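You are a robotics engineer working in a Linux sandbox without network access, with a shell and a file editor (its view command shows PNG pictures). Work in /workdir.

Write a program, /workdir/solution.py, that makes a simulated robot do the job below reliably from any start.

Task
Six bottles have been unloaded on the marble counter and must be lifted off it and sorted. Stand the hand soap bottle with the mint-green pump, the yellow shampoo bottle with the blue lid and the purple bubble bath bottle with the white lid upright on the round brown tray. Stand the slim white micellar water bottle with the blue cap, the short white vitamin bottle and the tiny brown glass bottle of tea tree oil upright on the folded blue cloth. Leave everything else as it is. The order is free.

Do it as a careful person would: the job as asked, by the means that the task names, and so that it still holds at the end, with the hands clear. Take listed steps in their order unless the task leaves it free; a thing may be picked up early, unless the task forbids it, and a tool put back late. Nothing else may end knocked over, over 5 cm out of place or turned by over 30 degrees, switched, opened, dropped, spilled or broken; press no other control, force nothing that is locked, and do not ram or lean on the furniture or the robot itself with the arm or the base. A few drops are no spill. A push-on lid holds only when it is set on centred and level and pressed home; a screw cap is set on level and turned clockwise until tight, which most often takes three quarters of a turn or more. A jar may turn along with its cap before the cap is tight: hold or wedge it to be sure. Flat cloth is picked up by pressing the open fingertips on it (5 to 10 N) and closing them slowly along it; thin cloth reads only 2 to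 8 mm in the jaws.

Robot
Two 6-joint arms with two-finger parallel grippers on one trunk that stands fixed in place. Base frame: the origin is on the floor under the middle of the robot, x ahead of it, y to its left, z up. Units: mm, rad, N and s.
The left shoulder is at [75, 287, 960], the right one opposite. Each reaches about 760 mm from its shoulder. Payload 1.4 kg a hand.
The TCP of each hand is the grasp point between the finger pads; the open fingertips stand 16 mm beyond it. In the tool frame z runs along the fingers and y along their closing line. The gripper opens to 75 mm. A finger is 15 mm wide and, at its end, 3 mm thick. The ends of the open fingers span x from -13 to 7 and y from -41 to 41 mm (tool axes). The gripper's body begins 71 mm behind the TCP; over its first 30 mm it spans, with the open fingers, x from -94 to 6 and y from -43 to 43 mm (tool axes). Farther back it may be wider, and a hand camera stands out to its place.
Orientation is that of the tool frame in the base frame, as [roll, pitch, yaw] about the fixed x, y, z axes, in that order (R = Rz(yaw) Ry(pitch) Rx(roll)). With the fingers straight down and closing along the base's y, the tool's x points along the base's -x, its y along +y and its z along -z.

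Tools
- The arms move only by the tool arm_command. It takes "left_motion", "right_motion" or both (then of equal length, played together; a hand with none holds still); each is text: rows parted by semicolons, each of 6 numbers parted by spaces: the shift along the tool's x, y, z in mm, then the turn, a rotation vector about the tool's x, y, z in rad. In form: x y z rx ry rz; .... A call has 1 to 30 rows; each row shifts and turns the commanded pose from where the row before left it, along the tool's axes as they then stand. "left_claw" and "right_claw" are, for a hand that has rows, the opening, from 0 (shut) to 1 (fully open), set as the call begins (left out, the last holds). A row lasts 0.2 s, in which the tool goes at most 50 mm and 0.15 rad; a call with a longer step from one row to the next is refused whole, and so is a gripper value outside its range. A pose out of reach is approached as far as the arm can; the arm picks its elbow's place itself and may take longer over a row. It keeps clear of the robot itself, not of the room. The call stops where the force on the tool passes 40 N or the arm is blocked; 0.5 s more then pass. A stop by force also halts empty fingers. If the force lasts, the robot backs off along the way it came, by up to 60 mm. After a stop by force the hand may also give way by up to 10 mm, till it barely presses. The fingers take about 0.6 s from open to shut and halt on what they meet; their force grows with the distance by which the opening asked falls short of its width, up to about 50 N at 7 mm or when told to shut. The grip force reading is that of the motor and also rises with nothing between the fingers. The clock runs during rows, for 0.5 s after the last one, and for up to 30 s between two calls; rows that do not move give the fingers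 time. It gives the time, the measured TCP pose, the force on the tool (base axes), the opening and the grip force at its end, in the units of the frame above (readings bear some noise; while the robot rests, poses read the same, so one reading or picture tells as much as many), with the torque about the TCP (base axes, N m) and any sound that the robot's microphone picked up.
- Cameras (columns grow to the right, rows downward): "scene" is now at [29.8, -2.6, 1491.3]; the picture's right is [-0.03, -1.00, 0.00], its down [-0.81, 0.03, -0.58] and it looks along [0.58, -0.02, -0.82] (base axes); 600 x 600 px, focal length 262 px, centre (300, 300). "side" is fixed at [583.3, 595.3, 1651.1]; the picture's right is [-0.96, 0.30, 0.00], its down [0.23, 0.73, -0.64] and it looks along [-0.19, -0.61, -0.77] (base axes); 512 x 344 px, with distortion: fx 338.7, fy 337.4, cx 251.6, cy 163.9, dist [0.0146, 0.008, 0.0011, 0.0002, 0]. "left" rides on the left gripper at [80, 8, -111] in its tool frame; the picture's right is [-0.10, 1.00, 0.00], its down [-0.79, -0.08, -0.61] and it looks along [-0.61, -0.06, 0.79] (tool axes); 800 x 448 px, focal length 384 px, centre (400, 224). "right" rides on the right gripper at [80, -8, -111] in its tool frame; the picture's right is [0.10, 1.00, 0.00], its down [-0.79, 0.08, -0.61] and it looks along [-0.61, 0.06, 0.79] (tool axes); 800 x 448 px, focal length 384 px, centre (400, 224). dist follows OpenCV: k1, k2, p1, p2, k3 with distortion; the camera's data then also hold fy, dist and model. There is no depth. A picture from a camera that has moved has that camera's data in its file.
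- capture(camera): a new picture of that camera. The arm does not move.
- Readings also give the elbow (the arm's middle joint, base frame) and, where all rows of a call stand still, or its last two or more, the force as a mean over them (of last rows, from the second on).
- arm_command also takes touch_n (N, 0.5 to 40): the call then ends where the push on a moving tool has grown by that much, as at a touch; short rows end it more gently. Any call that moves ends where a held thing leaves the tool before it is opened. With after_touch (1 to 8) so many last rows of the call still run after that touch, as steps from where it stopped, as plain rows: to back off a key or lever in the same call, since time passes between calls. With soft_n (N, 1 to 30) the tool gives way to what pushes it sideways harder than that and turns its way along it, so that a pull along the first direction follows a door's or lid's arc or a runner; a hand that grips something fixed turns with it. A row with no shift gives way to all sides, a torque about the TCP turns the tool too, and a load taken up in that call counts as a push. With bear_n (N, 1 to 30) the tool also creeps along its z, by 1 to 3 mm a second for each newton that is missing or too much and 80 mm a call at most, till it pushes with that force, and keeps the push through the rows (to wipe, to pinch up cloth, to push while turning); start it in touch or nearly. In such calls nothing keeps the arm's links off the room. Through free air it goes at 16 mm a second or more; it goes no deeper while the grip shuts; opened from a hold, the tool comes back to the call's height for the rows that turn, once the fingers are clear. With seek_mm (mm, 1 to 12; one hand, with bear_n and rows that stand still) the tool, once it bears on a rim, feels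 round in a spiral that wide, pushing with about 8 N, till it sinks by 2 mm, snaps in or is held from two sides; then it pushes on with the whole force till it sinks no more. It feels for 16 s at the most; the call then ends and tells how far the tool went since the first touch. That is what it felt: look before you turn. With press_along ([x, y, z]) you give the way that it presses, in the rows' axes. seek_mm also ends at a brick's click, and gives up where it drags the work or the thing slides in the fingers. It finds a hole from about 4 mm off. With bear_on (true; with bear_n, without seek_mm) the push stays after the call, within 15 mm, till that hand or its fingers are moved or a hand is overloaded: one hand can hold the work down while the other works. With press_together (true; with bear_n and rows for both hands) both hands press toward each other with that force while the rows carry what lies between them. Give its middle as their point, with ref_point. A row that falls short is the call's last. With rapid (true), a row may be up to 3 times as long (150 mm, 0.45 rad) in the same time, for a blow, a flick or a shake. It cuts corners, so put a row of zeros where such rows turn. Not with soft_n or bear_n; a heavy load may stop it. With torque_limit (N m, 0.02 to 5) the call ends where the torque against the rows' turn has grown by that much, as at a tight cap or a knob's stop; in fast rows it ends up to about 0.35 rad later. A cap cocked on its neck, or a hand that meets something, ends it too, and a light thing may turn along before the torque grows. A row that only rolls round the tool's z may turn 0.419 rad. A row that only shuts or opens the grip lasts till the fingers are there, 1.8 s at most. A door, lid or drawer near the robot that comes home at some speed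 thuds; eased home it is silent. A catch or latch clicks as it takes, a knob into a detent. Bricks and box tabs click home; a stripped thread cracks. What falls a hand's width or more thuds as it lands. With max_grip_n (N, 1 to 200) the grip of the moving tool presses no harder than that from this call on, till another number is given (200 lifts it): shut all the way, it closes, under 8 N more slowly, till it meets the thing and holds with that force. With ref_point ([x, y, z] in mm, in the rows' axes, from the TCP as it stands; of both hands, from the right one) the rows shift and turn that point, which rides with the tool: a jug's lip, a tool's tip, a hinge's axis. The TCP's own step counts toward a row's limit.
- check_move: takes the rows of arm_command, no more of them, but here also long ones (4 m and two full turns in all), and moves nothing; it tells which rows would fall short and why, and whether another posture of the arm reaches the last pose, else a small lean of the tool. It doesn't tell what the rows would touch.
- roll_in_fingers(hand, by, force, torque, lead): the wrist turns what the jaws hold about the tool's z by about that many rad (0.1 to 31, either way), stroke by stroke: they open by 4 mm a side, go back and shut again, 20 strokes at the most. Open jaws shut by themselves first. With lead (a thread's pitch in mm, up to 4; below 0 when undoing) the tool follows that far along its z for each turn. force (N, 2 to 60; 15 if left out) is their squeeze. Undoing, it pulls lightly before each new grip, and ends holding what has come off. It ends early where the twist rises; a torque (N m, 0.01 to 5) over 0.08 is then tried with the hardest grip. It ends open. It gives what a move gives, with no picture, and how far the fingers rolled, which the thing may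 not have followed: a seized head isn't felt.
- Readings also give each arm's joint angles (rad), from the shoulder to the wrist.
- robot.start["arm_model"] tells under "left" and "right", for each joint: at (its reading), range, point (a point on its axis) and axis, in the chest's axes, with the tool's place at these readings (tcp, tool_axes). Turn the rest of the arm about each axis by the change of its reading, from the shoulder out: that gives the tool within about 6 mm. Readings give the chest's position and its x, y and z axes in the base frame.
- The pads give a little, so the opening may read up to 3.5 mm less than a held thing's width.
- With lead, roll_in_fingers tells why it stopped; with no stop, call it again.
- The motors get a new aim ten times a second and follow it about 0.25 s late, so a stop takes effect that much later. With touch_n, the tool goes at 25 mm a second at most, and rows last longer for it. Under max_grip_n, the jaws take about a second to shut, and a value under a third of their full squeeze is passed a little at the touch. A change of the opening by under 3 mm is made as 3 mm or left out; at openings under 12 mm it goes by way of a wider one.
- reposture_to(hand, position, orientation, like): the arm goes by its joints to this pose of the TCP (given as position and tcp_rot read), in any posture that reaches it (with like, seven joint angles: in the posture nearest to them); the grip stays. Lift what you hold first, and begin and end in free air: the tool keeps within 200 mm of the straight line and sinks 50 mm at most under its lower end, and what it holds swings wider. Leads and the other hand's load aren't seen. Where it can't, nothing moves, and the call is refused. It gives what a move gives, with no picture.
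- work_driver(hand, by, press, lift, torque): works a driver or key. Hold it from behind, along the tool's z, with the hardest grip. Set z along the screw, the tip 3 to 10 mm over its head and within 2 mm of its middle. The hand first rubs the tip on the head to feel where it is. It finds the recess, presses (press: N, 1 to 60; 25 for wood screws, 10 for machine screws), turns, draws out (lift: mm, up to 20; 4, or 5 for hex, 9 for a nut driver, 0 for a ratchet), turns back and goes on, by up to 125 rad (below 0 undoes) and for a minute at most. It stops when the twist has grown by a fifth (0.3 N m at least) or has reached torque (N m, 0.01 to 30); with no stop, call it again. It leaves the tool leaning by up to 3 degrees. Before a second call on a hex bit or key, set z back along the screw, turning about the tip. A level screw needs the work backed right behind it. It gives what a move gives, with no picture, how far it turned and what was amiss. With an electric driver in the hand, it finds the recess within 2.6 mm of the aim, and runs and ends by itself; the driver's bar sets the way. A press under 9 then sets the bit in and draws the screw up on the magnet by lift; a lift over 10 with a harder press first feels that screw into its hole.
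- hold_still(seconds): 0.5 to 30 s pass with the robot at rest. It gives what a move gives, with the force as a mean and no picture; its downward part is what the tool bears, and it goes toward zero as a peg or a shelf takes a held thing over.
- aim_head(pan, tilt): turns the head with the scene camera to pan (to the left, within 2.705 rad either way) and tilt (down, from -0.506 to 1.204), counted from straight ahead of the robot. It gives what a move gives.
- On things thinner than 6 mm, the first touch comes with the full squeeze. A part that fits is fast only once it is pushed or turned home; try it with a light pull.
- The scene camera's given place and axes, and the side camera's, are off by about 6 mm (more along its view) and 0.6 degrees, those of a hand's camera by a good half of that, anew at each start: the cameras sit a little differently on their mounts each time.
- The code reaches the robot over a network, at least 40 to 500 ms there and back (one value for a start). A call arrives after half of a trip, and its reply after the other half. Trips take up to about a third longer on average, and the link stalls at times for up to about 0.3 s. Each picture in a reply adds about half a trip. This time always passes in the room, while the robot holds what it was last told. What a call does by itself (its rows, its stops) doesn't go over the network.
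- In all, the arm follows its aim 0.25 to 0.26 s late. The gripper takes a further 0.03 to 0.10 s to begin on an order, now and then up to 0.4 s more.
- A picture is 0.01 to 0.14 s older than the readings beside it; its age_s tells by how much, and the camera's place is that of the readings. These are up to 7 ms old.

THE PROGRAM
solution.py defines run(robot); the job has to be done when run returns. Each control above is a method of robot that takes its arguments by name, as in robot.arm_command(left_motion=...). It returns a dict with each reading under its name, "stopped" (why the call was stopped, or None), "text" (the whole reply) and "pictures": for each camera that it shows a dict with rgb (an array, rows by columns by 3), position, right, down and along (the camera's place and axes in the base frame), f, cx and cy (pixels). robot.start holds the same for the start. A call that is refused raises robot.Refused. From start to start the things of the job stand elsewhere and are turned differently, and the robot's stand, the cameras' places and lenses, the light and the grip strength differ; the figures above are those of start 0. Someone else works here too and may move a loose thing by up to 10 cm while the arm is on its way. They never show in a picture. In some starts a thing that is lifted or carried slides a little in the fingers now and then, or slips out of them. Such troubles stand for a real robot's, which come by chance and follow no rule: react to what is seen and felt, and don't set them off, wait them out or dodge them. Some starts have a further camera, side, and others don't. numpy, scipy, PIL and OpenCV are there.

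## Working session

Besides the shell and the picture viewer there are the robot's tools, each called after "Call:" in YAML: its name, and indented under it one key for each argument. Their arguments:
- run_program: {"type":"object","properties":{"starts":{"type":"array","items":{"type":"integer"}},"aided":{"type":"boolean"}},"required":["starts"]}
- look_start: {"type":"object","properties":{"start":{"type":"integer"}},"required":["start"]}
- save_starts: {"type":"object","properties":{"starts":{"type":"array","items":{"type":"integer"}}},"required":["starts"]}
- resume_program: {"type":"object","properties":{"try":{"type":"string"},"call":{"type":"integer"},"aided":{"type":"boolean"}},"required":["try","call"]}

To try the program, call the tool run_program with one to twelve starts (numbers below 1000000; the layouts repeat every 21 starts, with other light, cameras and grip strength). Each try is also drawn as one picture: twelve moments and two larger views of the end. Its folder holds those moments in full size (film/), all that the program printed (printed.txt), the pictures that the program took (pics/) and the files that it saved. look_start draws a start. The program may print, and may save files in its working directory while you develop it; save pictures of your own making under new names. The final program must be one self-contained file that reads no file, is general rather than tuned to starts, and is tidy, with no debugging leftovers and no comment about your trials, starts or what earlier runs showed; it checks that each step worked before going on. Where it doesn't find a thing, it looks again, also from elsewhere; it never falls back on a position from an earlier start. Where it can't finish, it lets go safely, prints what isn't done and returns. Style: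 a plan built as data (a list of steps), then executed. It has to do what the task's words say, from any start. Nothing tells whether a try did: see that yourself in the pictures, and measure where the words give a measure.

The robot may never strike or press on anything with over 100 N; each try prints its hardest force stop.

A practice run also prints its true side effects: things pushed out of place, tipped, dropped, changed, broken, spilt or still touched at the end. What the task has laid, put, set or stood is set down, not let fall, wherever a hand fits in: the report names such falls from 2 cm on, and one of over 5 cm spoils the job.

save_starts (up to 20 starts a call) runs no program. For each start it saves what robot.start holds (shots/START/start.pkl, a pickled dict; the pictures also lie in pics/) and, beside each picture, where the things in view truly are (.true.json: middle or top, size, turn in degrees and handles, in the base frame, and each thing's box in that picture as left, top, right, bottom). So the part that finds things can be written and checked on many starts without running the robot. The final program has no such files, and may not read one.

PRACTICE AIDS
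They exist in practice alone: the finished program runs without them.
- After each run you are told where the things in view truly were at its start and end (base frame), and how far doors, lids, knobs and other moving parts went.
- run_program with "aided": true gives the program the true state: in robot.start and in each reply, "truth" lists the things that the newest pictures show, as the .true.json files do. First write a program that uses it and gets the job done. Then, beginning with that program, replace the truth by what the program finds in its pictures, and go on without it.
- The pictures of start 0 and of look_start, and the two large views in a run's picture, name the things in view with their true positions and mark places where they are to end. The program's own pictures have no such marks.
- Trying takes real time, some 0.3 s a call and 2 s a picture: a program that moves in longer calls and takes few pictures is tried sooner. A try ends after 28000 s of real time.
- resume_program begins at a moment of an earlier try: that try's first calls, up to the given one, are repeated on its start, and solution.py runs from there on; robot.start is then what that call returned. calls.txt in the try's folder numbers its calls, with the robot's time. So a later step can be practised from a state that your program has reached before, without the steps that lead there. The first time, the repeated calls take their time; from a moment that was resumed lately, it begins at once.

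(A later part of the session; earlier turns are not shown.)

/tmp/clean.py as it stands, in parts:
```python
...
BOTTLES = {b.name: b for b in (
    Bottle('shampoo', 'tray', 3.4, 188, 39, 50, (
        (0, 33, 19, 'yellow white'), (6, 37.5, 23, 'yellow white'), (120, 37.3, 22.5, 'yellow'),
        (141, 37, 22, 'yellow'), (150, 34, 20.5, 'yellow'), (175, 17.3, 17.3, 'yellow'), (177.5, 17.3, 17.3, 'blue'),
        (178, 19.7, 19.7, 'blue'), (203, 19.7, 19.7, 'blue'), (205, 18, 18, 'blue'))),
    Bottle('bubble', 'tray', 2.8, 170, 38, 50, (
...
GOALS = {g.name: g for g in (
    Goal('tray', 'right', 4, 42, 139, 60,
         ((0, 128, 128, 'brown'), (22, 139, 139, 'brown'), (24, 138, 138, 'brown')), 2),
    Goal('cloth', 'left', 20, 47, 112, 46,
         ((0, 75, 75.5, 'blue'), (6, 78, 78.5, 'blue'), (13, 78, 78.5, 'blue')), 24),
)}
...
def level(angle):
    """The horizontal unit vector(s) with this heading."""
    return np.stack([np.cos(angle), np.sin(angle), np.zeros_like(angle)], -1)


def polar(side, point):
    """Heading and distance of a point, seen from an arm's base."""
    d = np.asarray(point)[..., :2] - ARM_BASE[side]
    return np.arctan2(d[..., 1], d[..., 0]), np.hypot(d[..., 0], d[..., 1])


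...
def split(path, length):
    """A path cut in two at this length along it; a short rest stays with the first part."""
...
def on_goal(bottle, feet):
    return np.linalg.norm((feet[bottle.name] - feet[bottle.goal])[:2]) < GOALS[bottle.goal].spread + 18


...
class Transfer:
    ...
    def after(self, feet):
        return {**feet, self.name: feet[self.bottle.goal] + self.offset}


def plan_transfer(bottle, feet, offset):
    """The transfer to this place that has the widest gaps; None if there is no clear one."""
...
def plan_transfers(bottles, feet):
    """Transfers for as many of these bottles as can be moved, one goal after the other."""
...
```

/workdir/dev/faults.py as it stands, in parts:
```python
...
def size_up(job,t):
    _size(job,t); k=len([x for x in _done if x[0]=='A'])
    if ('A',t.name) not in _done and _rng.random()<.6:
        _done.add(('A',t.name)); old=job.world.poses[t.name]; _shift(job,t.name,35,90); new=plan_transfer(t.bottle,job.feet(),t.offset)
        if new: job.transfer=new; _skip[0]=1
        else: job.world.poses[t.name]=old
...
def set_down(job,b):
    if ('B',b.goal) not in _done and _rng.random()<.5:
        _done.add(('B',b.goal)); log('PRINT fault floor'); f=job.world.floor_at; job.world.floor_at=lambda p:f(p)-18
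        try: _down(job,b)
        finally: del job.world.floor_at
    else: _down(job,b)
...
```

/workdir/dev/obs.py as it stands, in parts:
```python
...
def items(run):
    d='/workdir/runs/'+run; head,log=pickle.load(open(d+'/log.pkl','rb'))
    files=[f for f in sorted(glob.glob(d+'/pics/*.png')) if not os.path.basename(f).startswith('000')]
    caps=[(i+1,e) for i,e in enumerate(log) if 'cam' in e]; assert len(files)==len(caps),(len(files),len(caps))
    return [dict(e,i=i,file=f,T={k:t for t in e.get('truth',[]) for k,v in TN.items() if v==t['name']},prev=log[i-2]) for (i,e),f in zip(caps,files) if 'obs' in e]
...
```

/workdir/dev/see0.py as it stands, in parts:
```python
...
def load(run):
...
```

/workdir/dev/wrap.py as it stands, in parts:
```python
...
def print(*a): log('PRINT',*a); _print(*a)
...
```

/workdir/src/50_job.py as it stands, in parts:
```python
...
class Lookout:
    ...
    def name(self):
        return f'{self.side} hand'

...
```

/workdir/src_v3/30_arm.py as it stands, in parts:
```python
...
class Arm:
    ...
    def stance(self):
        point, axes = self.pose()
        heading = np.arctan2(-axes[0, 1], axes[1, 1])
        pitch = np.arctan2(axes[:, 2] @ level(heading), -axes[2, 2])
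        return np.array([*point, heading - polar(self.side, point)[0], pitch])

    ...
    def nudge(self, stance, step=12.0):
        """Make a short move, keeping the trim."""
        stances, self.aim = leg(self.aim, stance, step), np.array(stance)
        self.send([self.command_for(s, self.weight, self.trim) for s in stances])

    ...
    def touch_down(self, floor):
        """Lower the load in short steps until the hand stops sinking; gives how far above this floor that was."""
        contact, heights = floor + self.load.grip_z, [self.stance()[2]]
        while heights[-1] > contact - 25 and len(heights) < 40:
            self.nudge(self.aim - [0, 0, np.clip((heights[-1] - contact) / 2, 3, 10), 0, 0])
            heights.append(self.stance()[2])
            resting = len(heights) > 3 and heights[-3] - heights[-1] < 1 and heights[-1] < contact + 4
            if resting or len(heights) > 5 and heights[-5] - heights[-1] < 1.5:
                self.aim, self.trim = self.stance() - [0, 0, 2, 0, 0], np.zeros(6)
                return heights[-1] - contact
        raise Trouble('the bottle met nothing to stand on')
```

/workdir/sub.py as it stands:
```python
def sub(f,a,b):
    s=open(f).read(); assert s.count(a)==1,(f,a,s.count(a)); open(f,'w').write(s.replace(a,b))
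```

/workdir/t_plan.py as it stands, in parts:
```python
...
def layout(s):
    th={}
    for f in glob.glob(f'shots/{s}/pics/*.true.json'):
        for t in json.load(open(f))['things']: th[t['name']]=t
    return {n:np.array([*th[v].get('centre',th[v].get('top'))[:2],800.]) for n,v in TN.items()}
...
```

```bash
cd /workdir; cat dev/mock.py; ls shots | wc -l
```

```text
"""Offline mock: perfect perception, simple arm; tests the executive. usage: mock.py mode seeds..."""
import sys,pickle,time,os
exec(open('/workdir/t_plan.py').read().split("def check")[0].replace('[0-4]*','*'))
np.set_printoptions(precision=1,suppress=True,linewidth=200)
class Mock:
    class Refused(Exception): pass
    def __init__(s,seed,mode):
        s.rng=np.random.default_rng(seed); s.mode=mode; s.start=pickle.load(open('/workdir/shots/%d/start.pkl'%(seed%21),'rb')); s.F=layout(seed%21)
        s.cmd={k:(np.array(s.start[k+'_position'],float),Rotation.from_euler('xyz',s.start[k+'_tcp_rot']).as_matrix()) for k in ARM_BASE}; s.pose=dict(s.cmd)
        s.mount={k:relative(s.cmd[k],camera_pose(s.start['pictures'][k])) for k in ARM_BASE}; s.open=dict.fromkeys(ARM_BASE,75.); s.held=None; s.n=0; s.pics=0; s.least=99; s.moves=0; s.notes=[]
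    def floor(s,p):
        for g in GOALS.values():
            if np.linalg.norm((p-s.F[g.name])[:2])<g.profile[0][1]: return 800+g.floor
        return 800
    def arm_command(s,**k):
        s.n+=1; side=[x for x in ARM_BASE if x+'_motion' in k][0]; stopped=None
        if side+'_claw' in k:
            w=75*k[side+'_claw']; p=s.pose[side][0]
            if s.held and w>s.open[side]:
                n=s.held[0]; fall=s.F[n][2]-s.floor(s.F[n]); s.F[n][2]-=fall; s.held=None
                if fall>3: s.notes.append('fall %s %.0f'%(n,fall))
            if w==0:
                for n,b in BOTTLES.items():
                    if np.linalg.norm((s.F[n]-p)[:2])<12 and p[2]<s.F[n][2]+b.height: s.held=[n,s.F[n]-p]; w=b.grip_width
            s.open[side]=w
        for row in k[side+'_motion'].split(';'):
            v=np.array(row.split(),float); assert np.linalg.norm(v[:3])<=50 and np.linalg.norm(v[3:])<=.15
            s.cmd[side]=composed(s.cmd[side],(v[:3],turn(v[3:]))); p,R=s.cmd[side]
            if s.held: p=p+sag(side,p,R,BOTTLES[s.held[0]].weight)[0]*(s.job.arm.weight>0)
            if s.held:
                n=s.held[0]; lifted=s.F[n][2]>s.floor(s.F[n])+5
                if 's' in s.mode and lifted and s.rng.random()<.02: d=s.rng.uniform(3,18); s.held[1][2]-=d; s.notes.append('slide %s %.0f'%(n,d))
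                p=np.array([*p[:2],max(p[2],s.floor(p+s.held[1])-s.held[1][2])]); s.F[n]=p+s.held[1]
                if 's' in s.mode and lifted and s.rng.random()<.01: s.F[n][2]=s.floor(s.F[n]); s.held=None; s.open[side]=0; stopped='left the tool'; s.cmd[side]=s.pose[side]=(p,R); s.notes.append('slip '+n); break
            s.pose[side]=(p,R); assert posture(side,p,R)[0]>-1.3,(p,posture(side,p,R)[0])
            balls=hand_balls(max(s.open[side],0)); skip=s.job.between_fingers and s.job.between_fingers.name or s.job.transfer and s.job.transfer.bottle.name
            s.least=min(s.least,gap_to_posts((balls[:,:3]@R.T+p)[None],balls[:,3],Room(s.F,skip).tall)[0])
        if 'm' in s.mode and s.moves<2 and s.job.transfer and s.rng.random()<.01:
            b=s.job.transfer.bottle; n=b.goal if s.rng.random()<.3 and not any(s.floor(s.F[o])>800 for o in BOTTLES if BOTTLES[o].goal==b.goal) else b.name
            for _ in range(50):
                q=s.F[n]+s.rng.uniform(50,100)*level(s.rng.uniform(0,6.3))
                if not(s.job.between_fingers and n==b.name) and 375<q[0]<720 and q[1]>-490 and all(np.linalg.norm((q-f)[:2])>SHAPES[n].radius+SHAPES[o].radius+5 for o,f in s.F.items() if o!=n) and np.linalg.norm((q-s.pose[side][0])[:2])>90: s.F[n]=q; s.moves+=1; s.notes.append('moved '+n); break
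        r={'stopped':stopped}
        for x in ARM_BASE: r.update({x+'_position':s.pose[x][0],x+'_tcp_rot':Rotation.from_matrix(s.pose[x][1]).as_euler('xyz'),x+'_opening':s.open[x]})
        return r
    def capture(s,camera):
        s.pics+=1; p,R=composed(s.pose[camera],s.mount[camera]) if camera in s.pose else camera_pose(s.start['pictures']['scene'])
        return {'pictures':{camera:dict(position=p,right=R[:,0],down=R[:,1],along=R[:,2])}}
def observe(W,camera,picture,read,mount,opening=None,load=None,wanted=None):
    W.seen={}
    for n in reversed(list(M.F)):
        if load and n==load.bottle.name: load.slide=(composed(read,load.gripped)[0]-M.F[n])[2]; continue
        W.put(n,(M.F[n]+M.rng.normal(0,1.2,3),np.eye(3)),1); W.seen[n]=None
World.observe=observe; World.observe_scene=lambda *a:None; find_mount=lambda p,m,o:m
_init=Job.__init__
def init(j,r): _init(j,r); r.job=j
Job.__init__=init
_print=print
def print(x): M.notes.append(x.replace(' failed','').replace('the bottle ',''))
for seed in sys.argv[2:]:
    M=Mock(int(seed),sys.argv[1]); t0=time.time(); run(M)
    _print(seed,M.n,M.pics,'least %.0f'%M.least,'%.0fs'%(time.time()-t0),[int(np.linalg.norm((M.F[n]-M.F[b.goal])[:2])) for n,b in BOTTLES.items()],'; '.join(n[:60] for n in M.notes if 'All six' in M.notes[-1] and n.startswith(('fall','All')) or 'All six' not in M.notes[-1])[-500:].replace('All six bottles stand in their places.','OK'),flush=True)
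21
```

```bash
cd /workdir; export OMP_NUM_THREADS=1 OPENBLAS_NUM_THREADS=1; cat > dev/drag.py <<'E'
import sys,pickle,time,os
exec(open('/workdir/t_plan.py').read().split("def check")[0].replace('[0-4]*','*'))
np.set_printoptions(precision=0,suppress=True,linewidth=200)
drag,push=float(sys.argv[1]),float(sys.argv[2]); rng=np.random.default_rng(0); bad=0
for k in range(21):
    F=layout(k); notes=[]
    for g in GOALS: F[g]=F[g]+push*level(polar(GOALS[g].side,F[g])[0])
    far=polar('left',F['cloth'])[1],polar('right',F['tray'])[1]
    for rnd in range(8):
        T=plan_transfers(list(BOTTLES.values()),F)
        if not T: break
        for t in T:
            u=plan_transfer(t.bottle,F,t.offset)
            if u is None: notes.append('noroom '+t.name); break
            F=u.after(F); F[t.name]=F[t.name]+[*rng.normal(0,2.5,2),0]; notes.append(t.name[:3]+'%.0f'%u.cost)
            d=drag*level(polar(t.bottle.side,F[t.bottle.goal])[0])
            if t.bottle.goal=='cloth':
                for n in ['cloth']+[n for n,b in BOTTLES.items() if b.goal=='cloth' and on_goal(b,F)]: F[n]=F[n]+d
            else: F[t.name]=F[t.name]+d
    left=[n for n,b in BOTTLES.items() if not on_goal(b,F)]; bad+=bool(left)
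    print(k,np.array(far),left,' '.join(notes),flush=True)
print('bad',bad)
E
(python dev/drag.py 7 3 > /tmp/d1.txt &  python dev/drag.py 4 25 > /tmp/d2.txt; wait); cat /tmp/d1.txt /tmp/d2.txt
```

```text
0 [580. 595.] [] bub0 sha1 soa0 vit0 oil5 mic0
1 [608. 584.] [] bub0 sha1 soa0 oil0 mic4 vit0
2 [588. 595.] [] sha0 bub1 soa0 oil7 mic0 vit2
3 [644. 658.] [] bub0 sha1 soa0 vit0 oil20 mic0
4 [599. 584.] [] bub0 sha1 soa0 mic3 oil8 vit0
5 [585. 610.] [] sha0 bub1 soa0 vit2 oil4 mic0
6 [577. 595.] [] bub0 sha1 soa0 oil2 mic3 vit2
7 [615. 584.] [] bub0 sha1 soa0 oil0 mic5 vit3
8 [601. 610.] [] mic4 oil17 vit0 sha0 bub1 soa0
9 [625. 643.] [] sha0 bub1 soa0 oil2 vit1 mic0
10 [668. 633.] [] bub0 sha1 soa0 mic2 vit0 vit17 oil0
11 [582. 595.] [] bub0 sha0 soa0 oil0 vit3 mic0
12 [574. 595.] [] sha0 bub1 soa0 oil2 mic3 vit2
13 [578. 610.] [] bub0 sha1 soa0 oil0 vit2 mic0
14 [625. 584.] [] bub0 sha1 soa0 oil1 mic7 vit3
15 [596. 595.] [] bub0 sha1 soa0 vit0 oil9 mic0
16 [650. 643.] [] bub0 sha1 soa0 vit0 mic12 oil1
17 [591. 595.] [] sha0 bub1 soa0 vit2 oil7 mic0
18 [578. 595.] [] bub0 sha1 soa0 vit0 oil6 mic0
19 [577. 595.] [] sha0 bub1 soa0 oil0 vit1 mic3
20 [645. 633.] [] sha0 bub1 soa0 vit0 oil18 mic0
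bad 0
0 [602. 617.] [] bub0 sha1 soa0 vit0 oil4 mic0
1 [630. 606.] [] bub0 sha1 soa0 oil0 vit1 mic0
2 [610. 617.] [] sha0 bub1 soa0 oil4 mic0 vit2
3 [666. 680.] [] bub0 sha1 soa0 mic2 noroom vitamin vit0 vit10 oil0
4 [621. 606.] [] bub0 sha1 soa0 oil5 mic3 vit0
5 [607. 632.] [] sha0 bub1 soa0 vit2 oil13 mic0
6 [599. 617.] [] bub0 sha1 soa0 oil0 mic0 vit2
7 [637. 606.] [] bub0 sha1 soa0 oil0 vit7 mic0
8 [623. 632.] [] sha0 bub1 soa0 mic4 oil17 vit0
9 [647. 665.] [] sha0 bub1 soa0 vit0 oil20 mic0
10 [690. 655.] ['vitamin'] bub0 sha1 soa0 oil3 mic21
11 [604. 617.] [] bub0 sha1 soa0 oil0 vit3 mic0
12 [596. 617.] [] sha0 bub1 soa0 oil0 mic2 vit2
13 [600. 632.] [] bub0 sha1 soa0 oil0 vit5 mic0
14 [647. 606.] [] bub0 sha1 soa0 vit5 oil19 mic0
15 [618. 617.] [] bub0 sha1 soa0 vit0 oil4 mic0
16 [672. 665.] [] sha0 bub0 soa0 mic0 vit0 vit17 oil0
17 [613. 617.] [] sha0 bub1 soa0 vit2 oil7 mic0
18 [600. 617.] [] bub0 sha1 soa0 vit0 oil5 mic0
19 [599. 617.] [] sha0 bub1 soa0 oil0 vit1 mic3
20 [667. 655.] [] sha0 bub1 soa0 mic2 vit0 vit10 oil0
bad 1
```

```bash
cd /workdir; export OMP_NUM_THREADS=1 OPENBLAS_NUM_THREADS=1; cp -r src src_v4; python - <<'E'
from sub import sub
sub('src/30_arm.py','''        contact, heights = floor + self.load.grip_z, [self.stance()[2]]
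        while heights[-1] > contact - 25 and len(heights) < 40:
            self.nudge(self.aim - [0, 0, np.clip((heights[-1] - contact) / 2, 3, 10), 0, 0])
            heights.append(self.stance()[2])
            resting = len(heights) > 3 and heights[-3] - heights[-1] < 1 and heights[-1] < contact + 4
            if resting or len(heights) > 5 and heights[-5] - heights[-1] < 1.5:
                self.aim, self.trim''','''        contact, heights, lags = floor + self.load.grip_z, [self.stance()[2]], []
        while heights[-1] > contact - 25 and len(heights) < 40:
            self.nudge(self.aim - [0, 0, np.clip((heights[-1] - contact) / 2, 3, 10), 0, 0])
            heights.append(self.stance()[2])
            lags.append(heights[-1] - self.aim[2])
            if len(lags) < 3:       # the first steps only take up the joints' friction
                continue
            resting = heights[-3] - heights[-1] < 1 and heights[-1] < contact + 4
            blocked = heights[-2] - heights[-1] < 1.2 and lags[-1] > lags[1] + 12
            if resting or blocked:
                self.aim, self.trim''')
E
python dev/mock.py sm 0 1 2 3 | cut -c1-200; sed -i 's/and _rng.random()<.5:/and _rng.random()<.9:/; s/_rng.random()<.6:/_rng.random()<.2:/' dev/faults.py; cat src/*.py dev/wrap.py dev/faults.py > solution.py
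```

```text
0 198 87 least 18 14s [60, 60, 60, 44, 45, 47] OK
1 255 113 least 20 11s [58, 61, 64, 43, 45, 51] OK
2 233 99 least 17 14s [62, 60, 56, 45, 47, 49] OK
3 197 87 least 24 6s [60, 61, 59, 47, 47, 47] OK
```

Call:
run_program:
  starts: [49,52,24,16]
  aided: true

```text
start 49: the program ran to its end; ended at 518 s after 403 calls; force stops 0; side effects: none; picture: runs/015_start49/film.png
truly, at the start (base frame, mm): hand soap bottle middle [570.0, -400.0, 867.0], turned -90.0 degrees; round tray top [630.0, -190.0, 804.0], turned -90.0 degrees; junior shampoo bottle middle [445.0, -395.0, 897.0], turned -83.0 degrees; bubble bath bottle middle [414.0, -232.0, 888.0], turned -16.0 degrees; oil dropper bottle middle [430.0, 0.0, 840.0], turned -90.0 degrees; folded cleaning cloth middle [631.0, 79.0, 810.0], turned -86.0 degrees; pill bottle middle [401.0, 250.0, 848.0], turned -126.0 degrees; micellar water bottle middle [550.0, 290.0, 866.0], turned 92.0 degrees; junior shampoo bottle flip lid middle [445.0, -395.0, 1000.0], turned to -0.0 degrees (shut 0.0, open 150.0); lid middle [430.0, 0.0, 874.0], turned -90.0 degrees; lid middle [401.0, 250.0, 890.0], turned -126.0 degrees; room lights switch middle [354.0, -648.0, 1200.0], turned to 5.0 degrees (shut -5.0, open 5.0); bubble bath bottle flip lid middle [414.0, -232.0, 980.0], turned to -0.0 degrees (shut 0.0, open 150.0); basin downlight switch middle [440.0, -648.0, 1200.0], turned to 5.0 degrees (shut -5.0, open 5.0); soap pump middle [570.0, -398.0, 976.0], slid to -0.0 (shut 0.0, open 12.0); pump collar middle [570.0, -400.0, 879.0], turned -90.0 degrees
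truly, at the end (base frame, mm): hand soap bottle middle [582.0, -201.0, 871.0], turned -68.0 degrees; round tray top [630.0, -190.0, 804.0], turned -90.0 degrees; junior shampoo bottle middle [672.0, -235.0, 901.0], turned -63.0 degrees; bubble bath bottle middle [651.0, -131.0, 892.0], turned -11.0 degrees; oil dropper bottle middle [679.0, 100.0, 860.0], turned -66.0 degrees; folded cleaning cloth middle [641.0, 76.0, 810.0], turned -86.0 degrees; pill bottle middle [602.0, 90.0, 868.0], turned -120.0 degrees; micellar water bottle middle [650.0, 29.0, 887.0], turned 87.0 degrees; soap pump middle [581.0, -199.0, 980.0], slid to -0.0 (shut 0.0, open 12.0); pump collar middle [582.0, -201.0, 883.0], turned -68.0 degrees; room lights switch middle [354.0, -648.0, 1200.0], turned to 5.0 degrees (shut -5.0, open 5.0); basin downlight switch middle [440.0, -648.0, 1200.0], turned to 5.0 degrees (shut -5.0, open 5.0); junior shampoo bottle flip lid middle [671.0, -235.0, 1004.0], turned to -0.0 degrees (shut 0.0, open 150.0); bubble bath bottle flip lid middle [651.0, -132.0, 984.0], turned to -0.0 degrees (shut 0.0, open 150.0); round tray middle [630.0, -190.0, 812.0], turned -90.0 degrees
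truly, parts that move: junior shampoo bottle flip lid turns from 0 (shut) to 150 (open) degrees: -0 at the start, -0 to 0.1 on the way, -0 at the end; room lights switch turns from -5 (shut) to 5 (open) degrees: 5 at the start, 5 to 5 on the way, 5 at the end; bubble bath bottle flip lid turns from 0 (shut) to 150 (open) degrees: -0 at the start, -0 to -0 on the way, -0 at the end; basin downlight switch turns from -5 (shut) to 5 (open) degrees: 5 at the start, 5 to 5 on the way, 5 at the end; soap pump slides from 0 (shut) to 12 (open) mm: -0 at the start, -0 to -0 on the way, -0 at the end; top drawer unit drawer slides from 0 (shut) to 333 (open) mm: 0 at the start, 0 to 0 on the way, 0 at the end
set down (bubble) failed: what the bottle met is not at the height of the tray
set down (oil) failed: what the bottle met is not at the height of the cloth
All six bottles stand in their places.

start 52: the program ran to its end; ended at 758 s after 504 calls; force stops 0; side effects: none; picture: runs/015_start52/film.png
truly, at the start (base frame, mm): hand soap bottle middle [620.0, -400.0, 867.0], turned -90.0 degrees; round tray top [680.0, -190.0, 804.0], turned -90.0 degrees; junior shampoo bottle middle [530.0, -443.0, 897.0], turned -111.0 degrees; bubble bath bottle middle [438.0, -145.0, 888.0], turned 105.0 degrees; oil dropper bottle middle [480.0, 0.0, 840.0], turned -90.0 degrees; folded cleaning cloth middle [685.0, 74.0, 810.0], turned -105.0 degrees; pill bottle middle [432.0, 176.0, 848.0], turned -117.0 degrees; micellar water bottle middle [574.0, 240.0, 866.0], turned -58.0 degrees; lid middle [432.0, 176.0, 890.0], turned -117.0 degrees; lid middle [480.0, 0.0, 874.0], turned -90.0 degrees; bubble bath bottle flip lid middle [438.0, -145.0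, 980.0], turned to -0.0 degrees (shut 0.0, open 150.0); room lights switch middle [404.0, -648.0, 1200.0], turned to 5.0 degrees (shut -5.0, open 5.0); junior shampoo bottle flip lid middle [530.0, -443.0, 1000.0], turned to -0.0 degrees (shut 0.0, open 150.0); basin downlight switch middle [490.0, -648.0, 1200.0], turned to 5.0 degrees (shut -5.0, open 5.0); lid middle [574.0, 240.0, 927.0], turned -58.0 degrees; right towel ring middle [348.0, -540.0, 657.0], turned to 0.0 degrees (shut 0.0, open 90.0)
truly, at the end (base frame, mm): hand soap bottle middle [622.0, -204.0, 871.0], turned -70.0 degrees; round tray top [680.0, -190.0, 804.0], turned -90.0 degrees; junior shampoo bottle middle [718.0, -240.0, 901.0], turned -99.0 degrees; bubble bath bottle middle [702.0, -134.0, 892.0], turned 98.0 degrees; oil dropper bottle middle [661.0, 79.0, 860.0], turned -73.0 degrees; folded cleaning cloth middle [698.0, 68.0, 810.0], turned -103.0 degrees; pill bottle middle [699.0, 23.0, 868.0], turned -123.0 degrees; micellar water bottle middle [734.0, 96.0, 887.0], turned -56.0 degrees; soap pump middle [621.0, -202.0, 980.0], slid to -0.0 (shut 0.0, open 12.0); room lights switch middle [404.0, -648.0, 1200.0], turned to 5.0 degrees (shut -5.0, open 5.0); pump collar middle [622.0, -204.0, 883.0], turned -70.0 degrees; basin downlight switch middle [490.0, -648.0, 1200.0], turned to 5.0 degrees (shut -5.0, open 5.0); junior shampoo bottle flip lid middle [718.0, -239.0, 1004.0], turned to -0.0 degrees (shut 0.0, open 150.0)
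truly, parts that move: bubble bath bottle flip lid turns from 0 (shut) to 150 (open) degrees: -0 at the start, -0 to 0.5 on the way, -0 at the end; room lights switch turns from -5 (shut) to 5 (open) degrees: 5 at the start, 5 to 5 on the way, 5 at the end; junior shampoo bottle flip lid turns from 0 (shut) to 150 (open) degrees: -0 at the start, -0 to 0.2 on the way, -0 at the end; basin downlight switch turns from -5 (shut) to 5 (open) degrees: 5 at the start, 5 to 5 on the way, 5 at the end; right towel ring turns from 0 (shut) to 90 (open) degrees: 0 at the start, 0 to 0 on the way, 0 at the end; soap pump slides from 0 (shut) to 12 (open) mm: -0 at the start, -0 to -0 on the way, -0 at the end; top drawer unit drawer slides from 0 (shut) to 333 (open) mm: 0 at the start, 0 to 0 on the way, 0 at the end
carry (bubble) failed: there is no clear way to its place
size up (soap) failed: there is no room to move it
set down (bubble) failed: what the bottle met is not at the height of the tray
approach (shampoo) failed: the bottle has moved
approach (micellar) failed: the bottle has moved
set down (micellar) failed: what the bottle met is not at the height of the cloth
approach (oil) failed: the bottle has moved
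All six bottles stand in their places.

start 24: the program ran to its end; ended at 729 s after 458 calls; force stops 0; side effects: none; picture: runs/015_start24/film.png
truly, at the start (base frame, mm): hand soap bottle middle [620.0, -300.0, 867.0], turned -90.0 degrees; round tray top [680.0, -90.0, 804.0], turned -90.0 degrees; junior shampoo bottle middle [535.0, -334.0, 897.0], turned -93.0 degrees; bubble bath bottle middle [456.0, -77.0, 888.0], turned -64.0 degrees; oil dropper bottle middle [480.0, 100.0, 840.0], turned -90.0 degrees; folded cleaning cloth middle [689.0, 177.0, 810.0], turned 7.0 degrees; pill bottle middle [475.0, 217.0, 848.0], turned 93.0 degrees; micellar water bottle middle [603.0, 482.0, 866.0], turned 71.0 degrees; lid middle [475.0, 217.0, 890.0], turned 93.0 degrees; room lights switch middle [404.0, -548.0, 1200.0], turned to 5.0 degrees (shut -5.0, open 5.0); lid middle [480.0, 100.0, 874.0], turned -90.0 degrees; junior shampoo bottle flip lid middle [535.0, -334.0, 1000.0], turned to -0.0 degrees (shut 0.0, open 150.0); basin downlight switch middle [490.0, -548.0, 1200.0], turned to 5.0 degrees (shut -5.0, open 5.0); bubble bath bottle flip lid middle [456.0, -77.0, 980.0], turned to -0.0 degrees (shut 0.0, open 150.0); right towel ring middle [348.0, -440.0, 657.0], turned to 0.0 degrees (shut 0.0, open 90.0); soap pump middle [619.0, -298.0, 976.0], slid to -0.0 (shut 0.0, open 12.0)
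truly, at the end (base frame, mm): hand soap bottle middle [628.0, -111.0, 871.0], turned -71.0 degrees; round tray top [680.0, -90.0, 804.0], turned -90.0 degrees; junior shampoo bottle middle [722.0, -130.0, 901.0], turned -74.0 degrees; bubble bath bottle middle [684.0, -33.0, 892.0], turned -69.0 degrees; oil dropper bottle middle [715.0, 132.0, 860.0], turned -79.0 degrees; folded cleaning cloth middle [698.0, 176.0, 810.0], turned 5.0 degrees; pill bottle middle [729.0, 210.0, 868.0], turned 97.0 degrees; micellar water bottle middle [659.0, 187.0, 887.0], turned 41.0 degrees; room lights switch middle [404.0, -548.0, 1200.0], turned to 5.0 degrees (shut -5.0, open 5.0); basin downlight switch middle [490.0, -548.0, 1200.0], turned to 5.0 degrees (shut -5.0, open 5.0); soap pump middle [627.0, -110.0, 980.0], slid to -0.0 (shut 0.0, open 12.0); pump collar middle [628.0, -111.0, 883.0], turned -71.0 degrees; right towel ring middle [348.0, -440.0, 657.0], turned to 0.0 degrees (shut 0.0, open 90.0)
truly, parts that move: room lights switch turns from -5 (shut) to 5 (open) degrees: 5 at the start, 5 to 5 on the way, 5 at the end; junior shampoo bottle flip lid turns from 0 (shut) to 150 (open) degrees: -0 at the start, -0 to 0.2 on the way, -0 at the end; basin downlight switch turns from -5 (shut) to 5 (open) degrees: 5 at the start, 5 to 5 on the way, 5 at the end; bubble bath bottle flip lid turns from 0 (shut) to 150 (open) degrees: -0 at the start, -0 to 0.2 on the way, -0 at the end; right towel ring turns from 0 (shut) to 90 (open) degrees: 0 at the start, 0 to 0 on the way, 0 at the end; soap pump slides from 0 (shut) to 12 (open) mm: -0 at the start, -0 to -0 on the way, -0 at the end; top drawer unit drawer slides from 0 (shut) to 333 (open) mm: 0 at the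 start, 0 to 0 on the way, 0 at the end; left towel ring turns from 0 (shut) to 90 (open) degrees: 0 at the start, 0 to 0 on the way, 0 at the end
carry (bubble) failed: there is no clear way to its place
set down (bubble) failed: what the bottle met is not at the height of the tray
approach (shampoo) failed: the shampoo is not where it was
set down (vitamin) failed: what the bottle met is not at the height of the cloth
approach (vitamin) failed: the bottle has moved
All six bottles stand in their places.

start 16: the program ran to its end; ended at 661 s after 447 calls; force stops 0; side effects: none; picture: runs/015_start16/film.png
truly, at the start (base frame, mm): hand soap bottle middle [620.0, -350.0, 867.0], turned -90.0 degrees; round tray top [680.0, -140.0, 804.0], turned -90.0 degrees; junior shampoo bottle middle [471.0, -367.0, 897.0], turned 121.0 degrees; bubble bath bottle middle [425.0, -164.0, 888.0], turned -110.0 degrees; oil dropper bottle middle [480.0, 50.0, 840.0], turned -90.0 degrees; folded cleaning cloth middle [684.0, 130.0, 810.0], turned 171.0 degrees; pill bottle middle [432.0, 208.0, 848.0], turned -168.0 degrees; micellar water bottle middle [528.0, 356.0, 866.0], turned -83.0 degrees; lid middle [432.0, 208.0, 890.0], turned -168.0 degrees; junior shampoo bottle flip lid middle [471.0, -367.0, 1000.0], turned to -0.0 degrees (shut 0.0, open 150.0); lid middle [480.0, 50.0, 874.0], turned -90.0 degrees; basin downlight switch middle [490.0, -598.0, 1200.0], turned to 5.0 degrees (shut -5.0, open 5.0); bubble bath bottle flip lid middle [425.0, -164.0, 980.0], turned to -0.0 degrees (shut 0.0, open 150.0); right towel ring middle [348.0, -490.0, 657.0], turned to 0.0 degrees (shut 0.0, open 90.0); lid middle [528.0, 356.0, 927.0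], turned -83.0 degrees; soap pump middle [619.0, -348.0, 976.0], slid to -0.0 (shut 0.0, open 12.0)
truly, at the end (base frame, mm): hand soap bottle middle [624.0, -155.0, 871.0], turned -70.0 degrees; round tray top [680.0, -140.0, 804.0], turned -90.0 degrees; junior shampoo bottle middle [719.0, -184.0, 901.0], turned 141.0 degrees; bubble bath bottle middle [695.0, -77.0, 892.0], turned -112.0 degrees; oil dropper bottle middle [653.0, 136.0, 860.0], turned -75.0 degrees; folded cleaning cloth middle [692.0, 128.0, 810.0], turned 171.0 degrees; pill bottle middle [728.0, 152.0, 868.0], turned -164.0 degrees; micellar water bottle middle [708.0, 78.0, 887.0], turned -100.0 degrees; basin downlight switch middle [490.0, -598.0, 1200.0], turned to 5.0 degrees (shut -5.0, open 5.0); soap pump middle [623.0, -154.0, 980.0], slid to -0.0 (shut 0.0, open 12.0); pump collar middle [624.0, -155.0, 883.0], turned -70.0 degrees; junior shampoo bottle flip lid middle [719.0, -184.0, 1004.0], turned to -0.0 degrees (shut 0.0, open 150.0)
truly, parts that move: junior shampoo bottle flip lid turns from 0 (shut) to 150 (open) degrees: -0 at the start, -0 to 0.1 on the way, -0 at the end; basin downlight switch turns from -5 (shut) to 5 (open) degrees: 5 at the start, 5 to 5 on the way, 5 at the end; bubble bath bottle flip lid turns from 0 (shut) to 150 (open) degrees: -0 at the start, -0 to -0 on the way, -0 at the end; right towel ring turns from 0 (shut) to 90 (open) degrees: 0 at the start, 0 to 0 on the way, 0 at the end; soap pump slides from 0 (shut) to 12 (open) mm: -0 at the start, -0 to -0 on the way, -0 at the end; top drawer unit drawer slides from 0 (shut) to 333 (open) mm: 0 at the start, 0 to 0 on the way, 0 at the end
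carry (bubble) failed: there is no clear way to its place
set down (bubble) failed: what the bottle met is not at the height of the tray
approach (shampoo) failed: the bottle has moved
set down (vitamin) failed: what the bottle met is not at the height of the cloth
approach (vitamin) failed: the bottle has moved
All six bottles stand in their places.
```

```bash
cd /workdir; export OMP_NUM_THREADS=1 OPENBLAS_NUM_THREADS=1; python dev/td.py 015 | awk '{ if ($(NF-2)>2.2) print }' | cut -c1-200; grep -h "PRINT\|MOVED\|TEXT" runs/015_start24/out.txt runs/015_start52/out.txt | cut -c1-170; cat src/*.py > solution.py; python -c "import ast;ast.parse(open('solution.py').read())"; wc solution.py
```

```text
16 278 vit lag [-0.3  0.3 10.  20.2] above [ 9.7  0.2 -0.1] dp 2.4 dxy 7
24 79 bub lag [ 6.1  5.6  4.8  4.9 11.6 20.3] above [34.7 24.1 13.3  3.3  0. ] dp 2.4 dxy 6
24 289 vit lag [ 5.2  5.2  5.2 14.5 24.4] above [20.9 10.9  0.9  0.1] dp 3.5 dxy 13
24 299 vit lag [10.2  8.3  8.8  8.1  7.5  8.6  9.6 12.2 15.1] above [43.5 31.5 21.8 10.9  4.6  2.6  0.6  0.1] dp 2.6 dxy 7
49 247 oil lag [ 8.1 11.  10.  10.4 10.8 10.4 11.1 14.4 17.2] above [39.5 32.4 21.3 11.6  6.   2.3  0.   0.2] dp 2.3 dxy 6
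52 300 mic lag [ 5.7  4.5  4.8 14.4 24.2] above [21.5 10.2  0.5  0.1] dp 2.8 dxy 8
52 445 vit lag [ 4.8  8.6 10.  12.8 15.3 18.5 20.8 24.6] above [ 4.7  3.5  0.4  0.2 -0.3 -0.1 -0.8] dp 3.0 dxy 5
PRINT fault shift tray [35.  16.3  0. ]
PRINT carry (bubble) failed: there is no clear way to its place
   MOVED 46 bubble [456.0, -78.0, 922.0] [465.0, -73.0, 888.0] 0 at carry (bubble) [295.3, 467.9, 1069.9] [380.8, -103.9, 1012.5]
PRINT fault floor
PRINT set down (bubble) failed: what the bottle met is not at the height of the tray
PRINT fault shift shampoo [ 25.4 -25.9   0. ]
PRINT approach (shampoo) failed: the shampoo is not where it was
PRINT fault shift cloth [-6.3 41.9  0. ]
PRINT fault floor
PRINT set down (vitamin) failed: what the bottle met is not at the height of the cloth
   MOVED 304 cloth [689.0, 177.0, 810.0] [695.0, 176.0, 810.0] 0 at set down (vitamin) [425.5, 227.0, 847.4] [298.6, -323.7, 1080.8]
PRINT fault shift vitamin [47.4 46.2  0. ]
PRINT approach (vitamin) failed: the bottle has moved
PRINT All six bottles stand in their places.
PRINT fault shift tray [66.7 14.8  0. ]
PRINT carry (bubble) failed: there is no clear way to its place
   MOVED 45 bubble [439.0, -146.0, 921.0] [448.0, -142.0, 888.0] 0 at carry (bubble) [290.7, 480.0, 1074.3] [377.9, -172.3, 978.4]
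PRINT size up (soap) failed: there is no room to move it
PRINT fault floor
PRINT set down (bubble) failed: what the bottle met is not at the height of the tray
PRINT fault shift shampoo [  4.  -71.2   0. ]
PRINT approach (shampoo) failed: the bottle has moved
PRINT fault shift micellar [ 73.7 -29.3   0. ]
PRINT approach (micellar) failed: the bottle has moved
PRINT fault shift cloth [-65.7  15.8   0. ]
PRINT fault floor
PRINT set down (micellar) failed: what the bottle met is not at the height of the cloth
   MOVED 315 cloth [685.0, 74.0, 810.0] [691.0, 72.0, 810.0] 0 at set down (micellar) [517.9, 253.8, 878.9] [298.8, -323.0, 1066.4]
PRINT fault shift oil [15.8 38.4  0. ]
PRINT approach (oil) failed: the bottle has moved
PRINT All six bottles stand in their places.
 1642  9150 78371 solution.py
```

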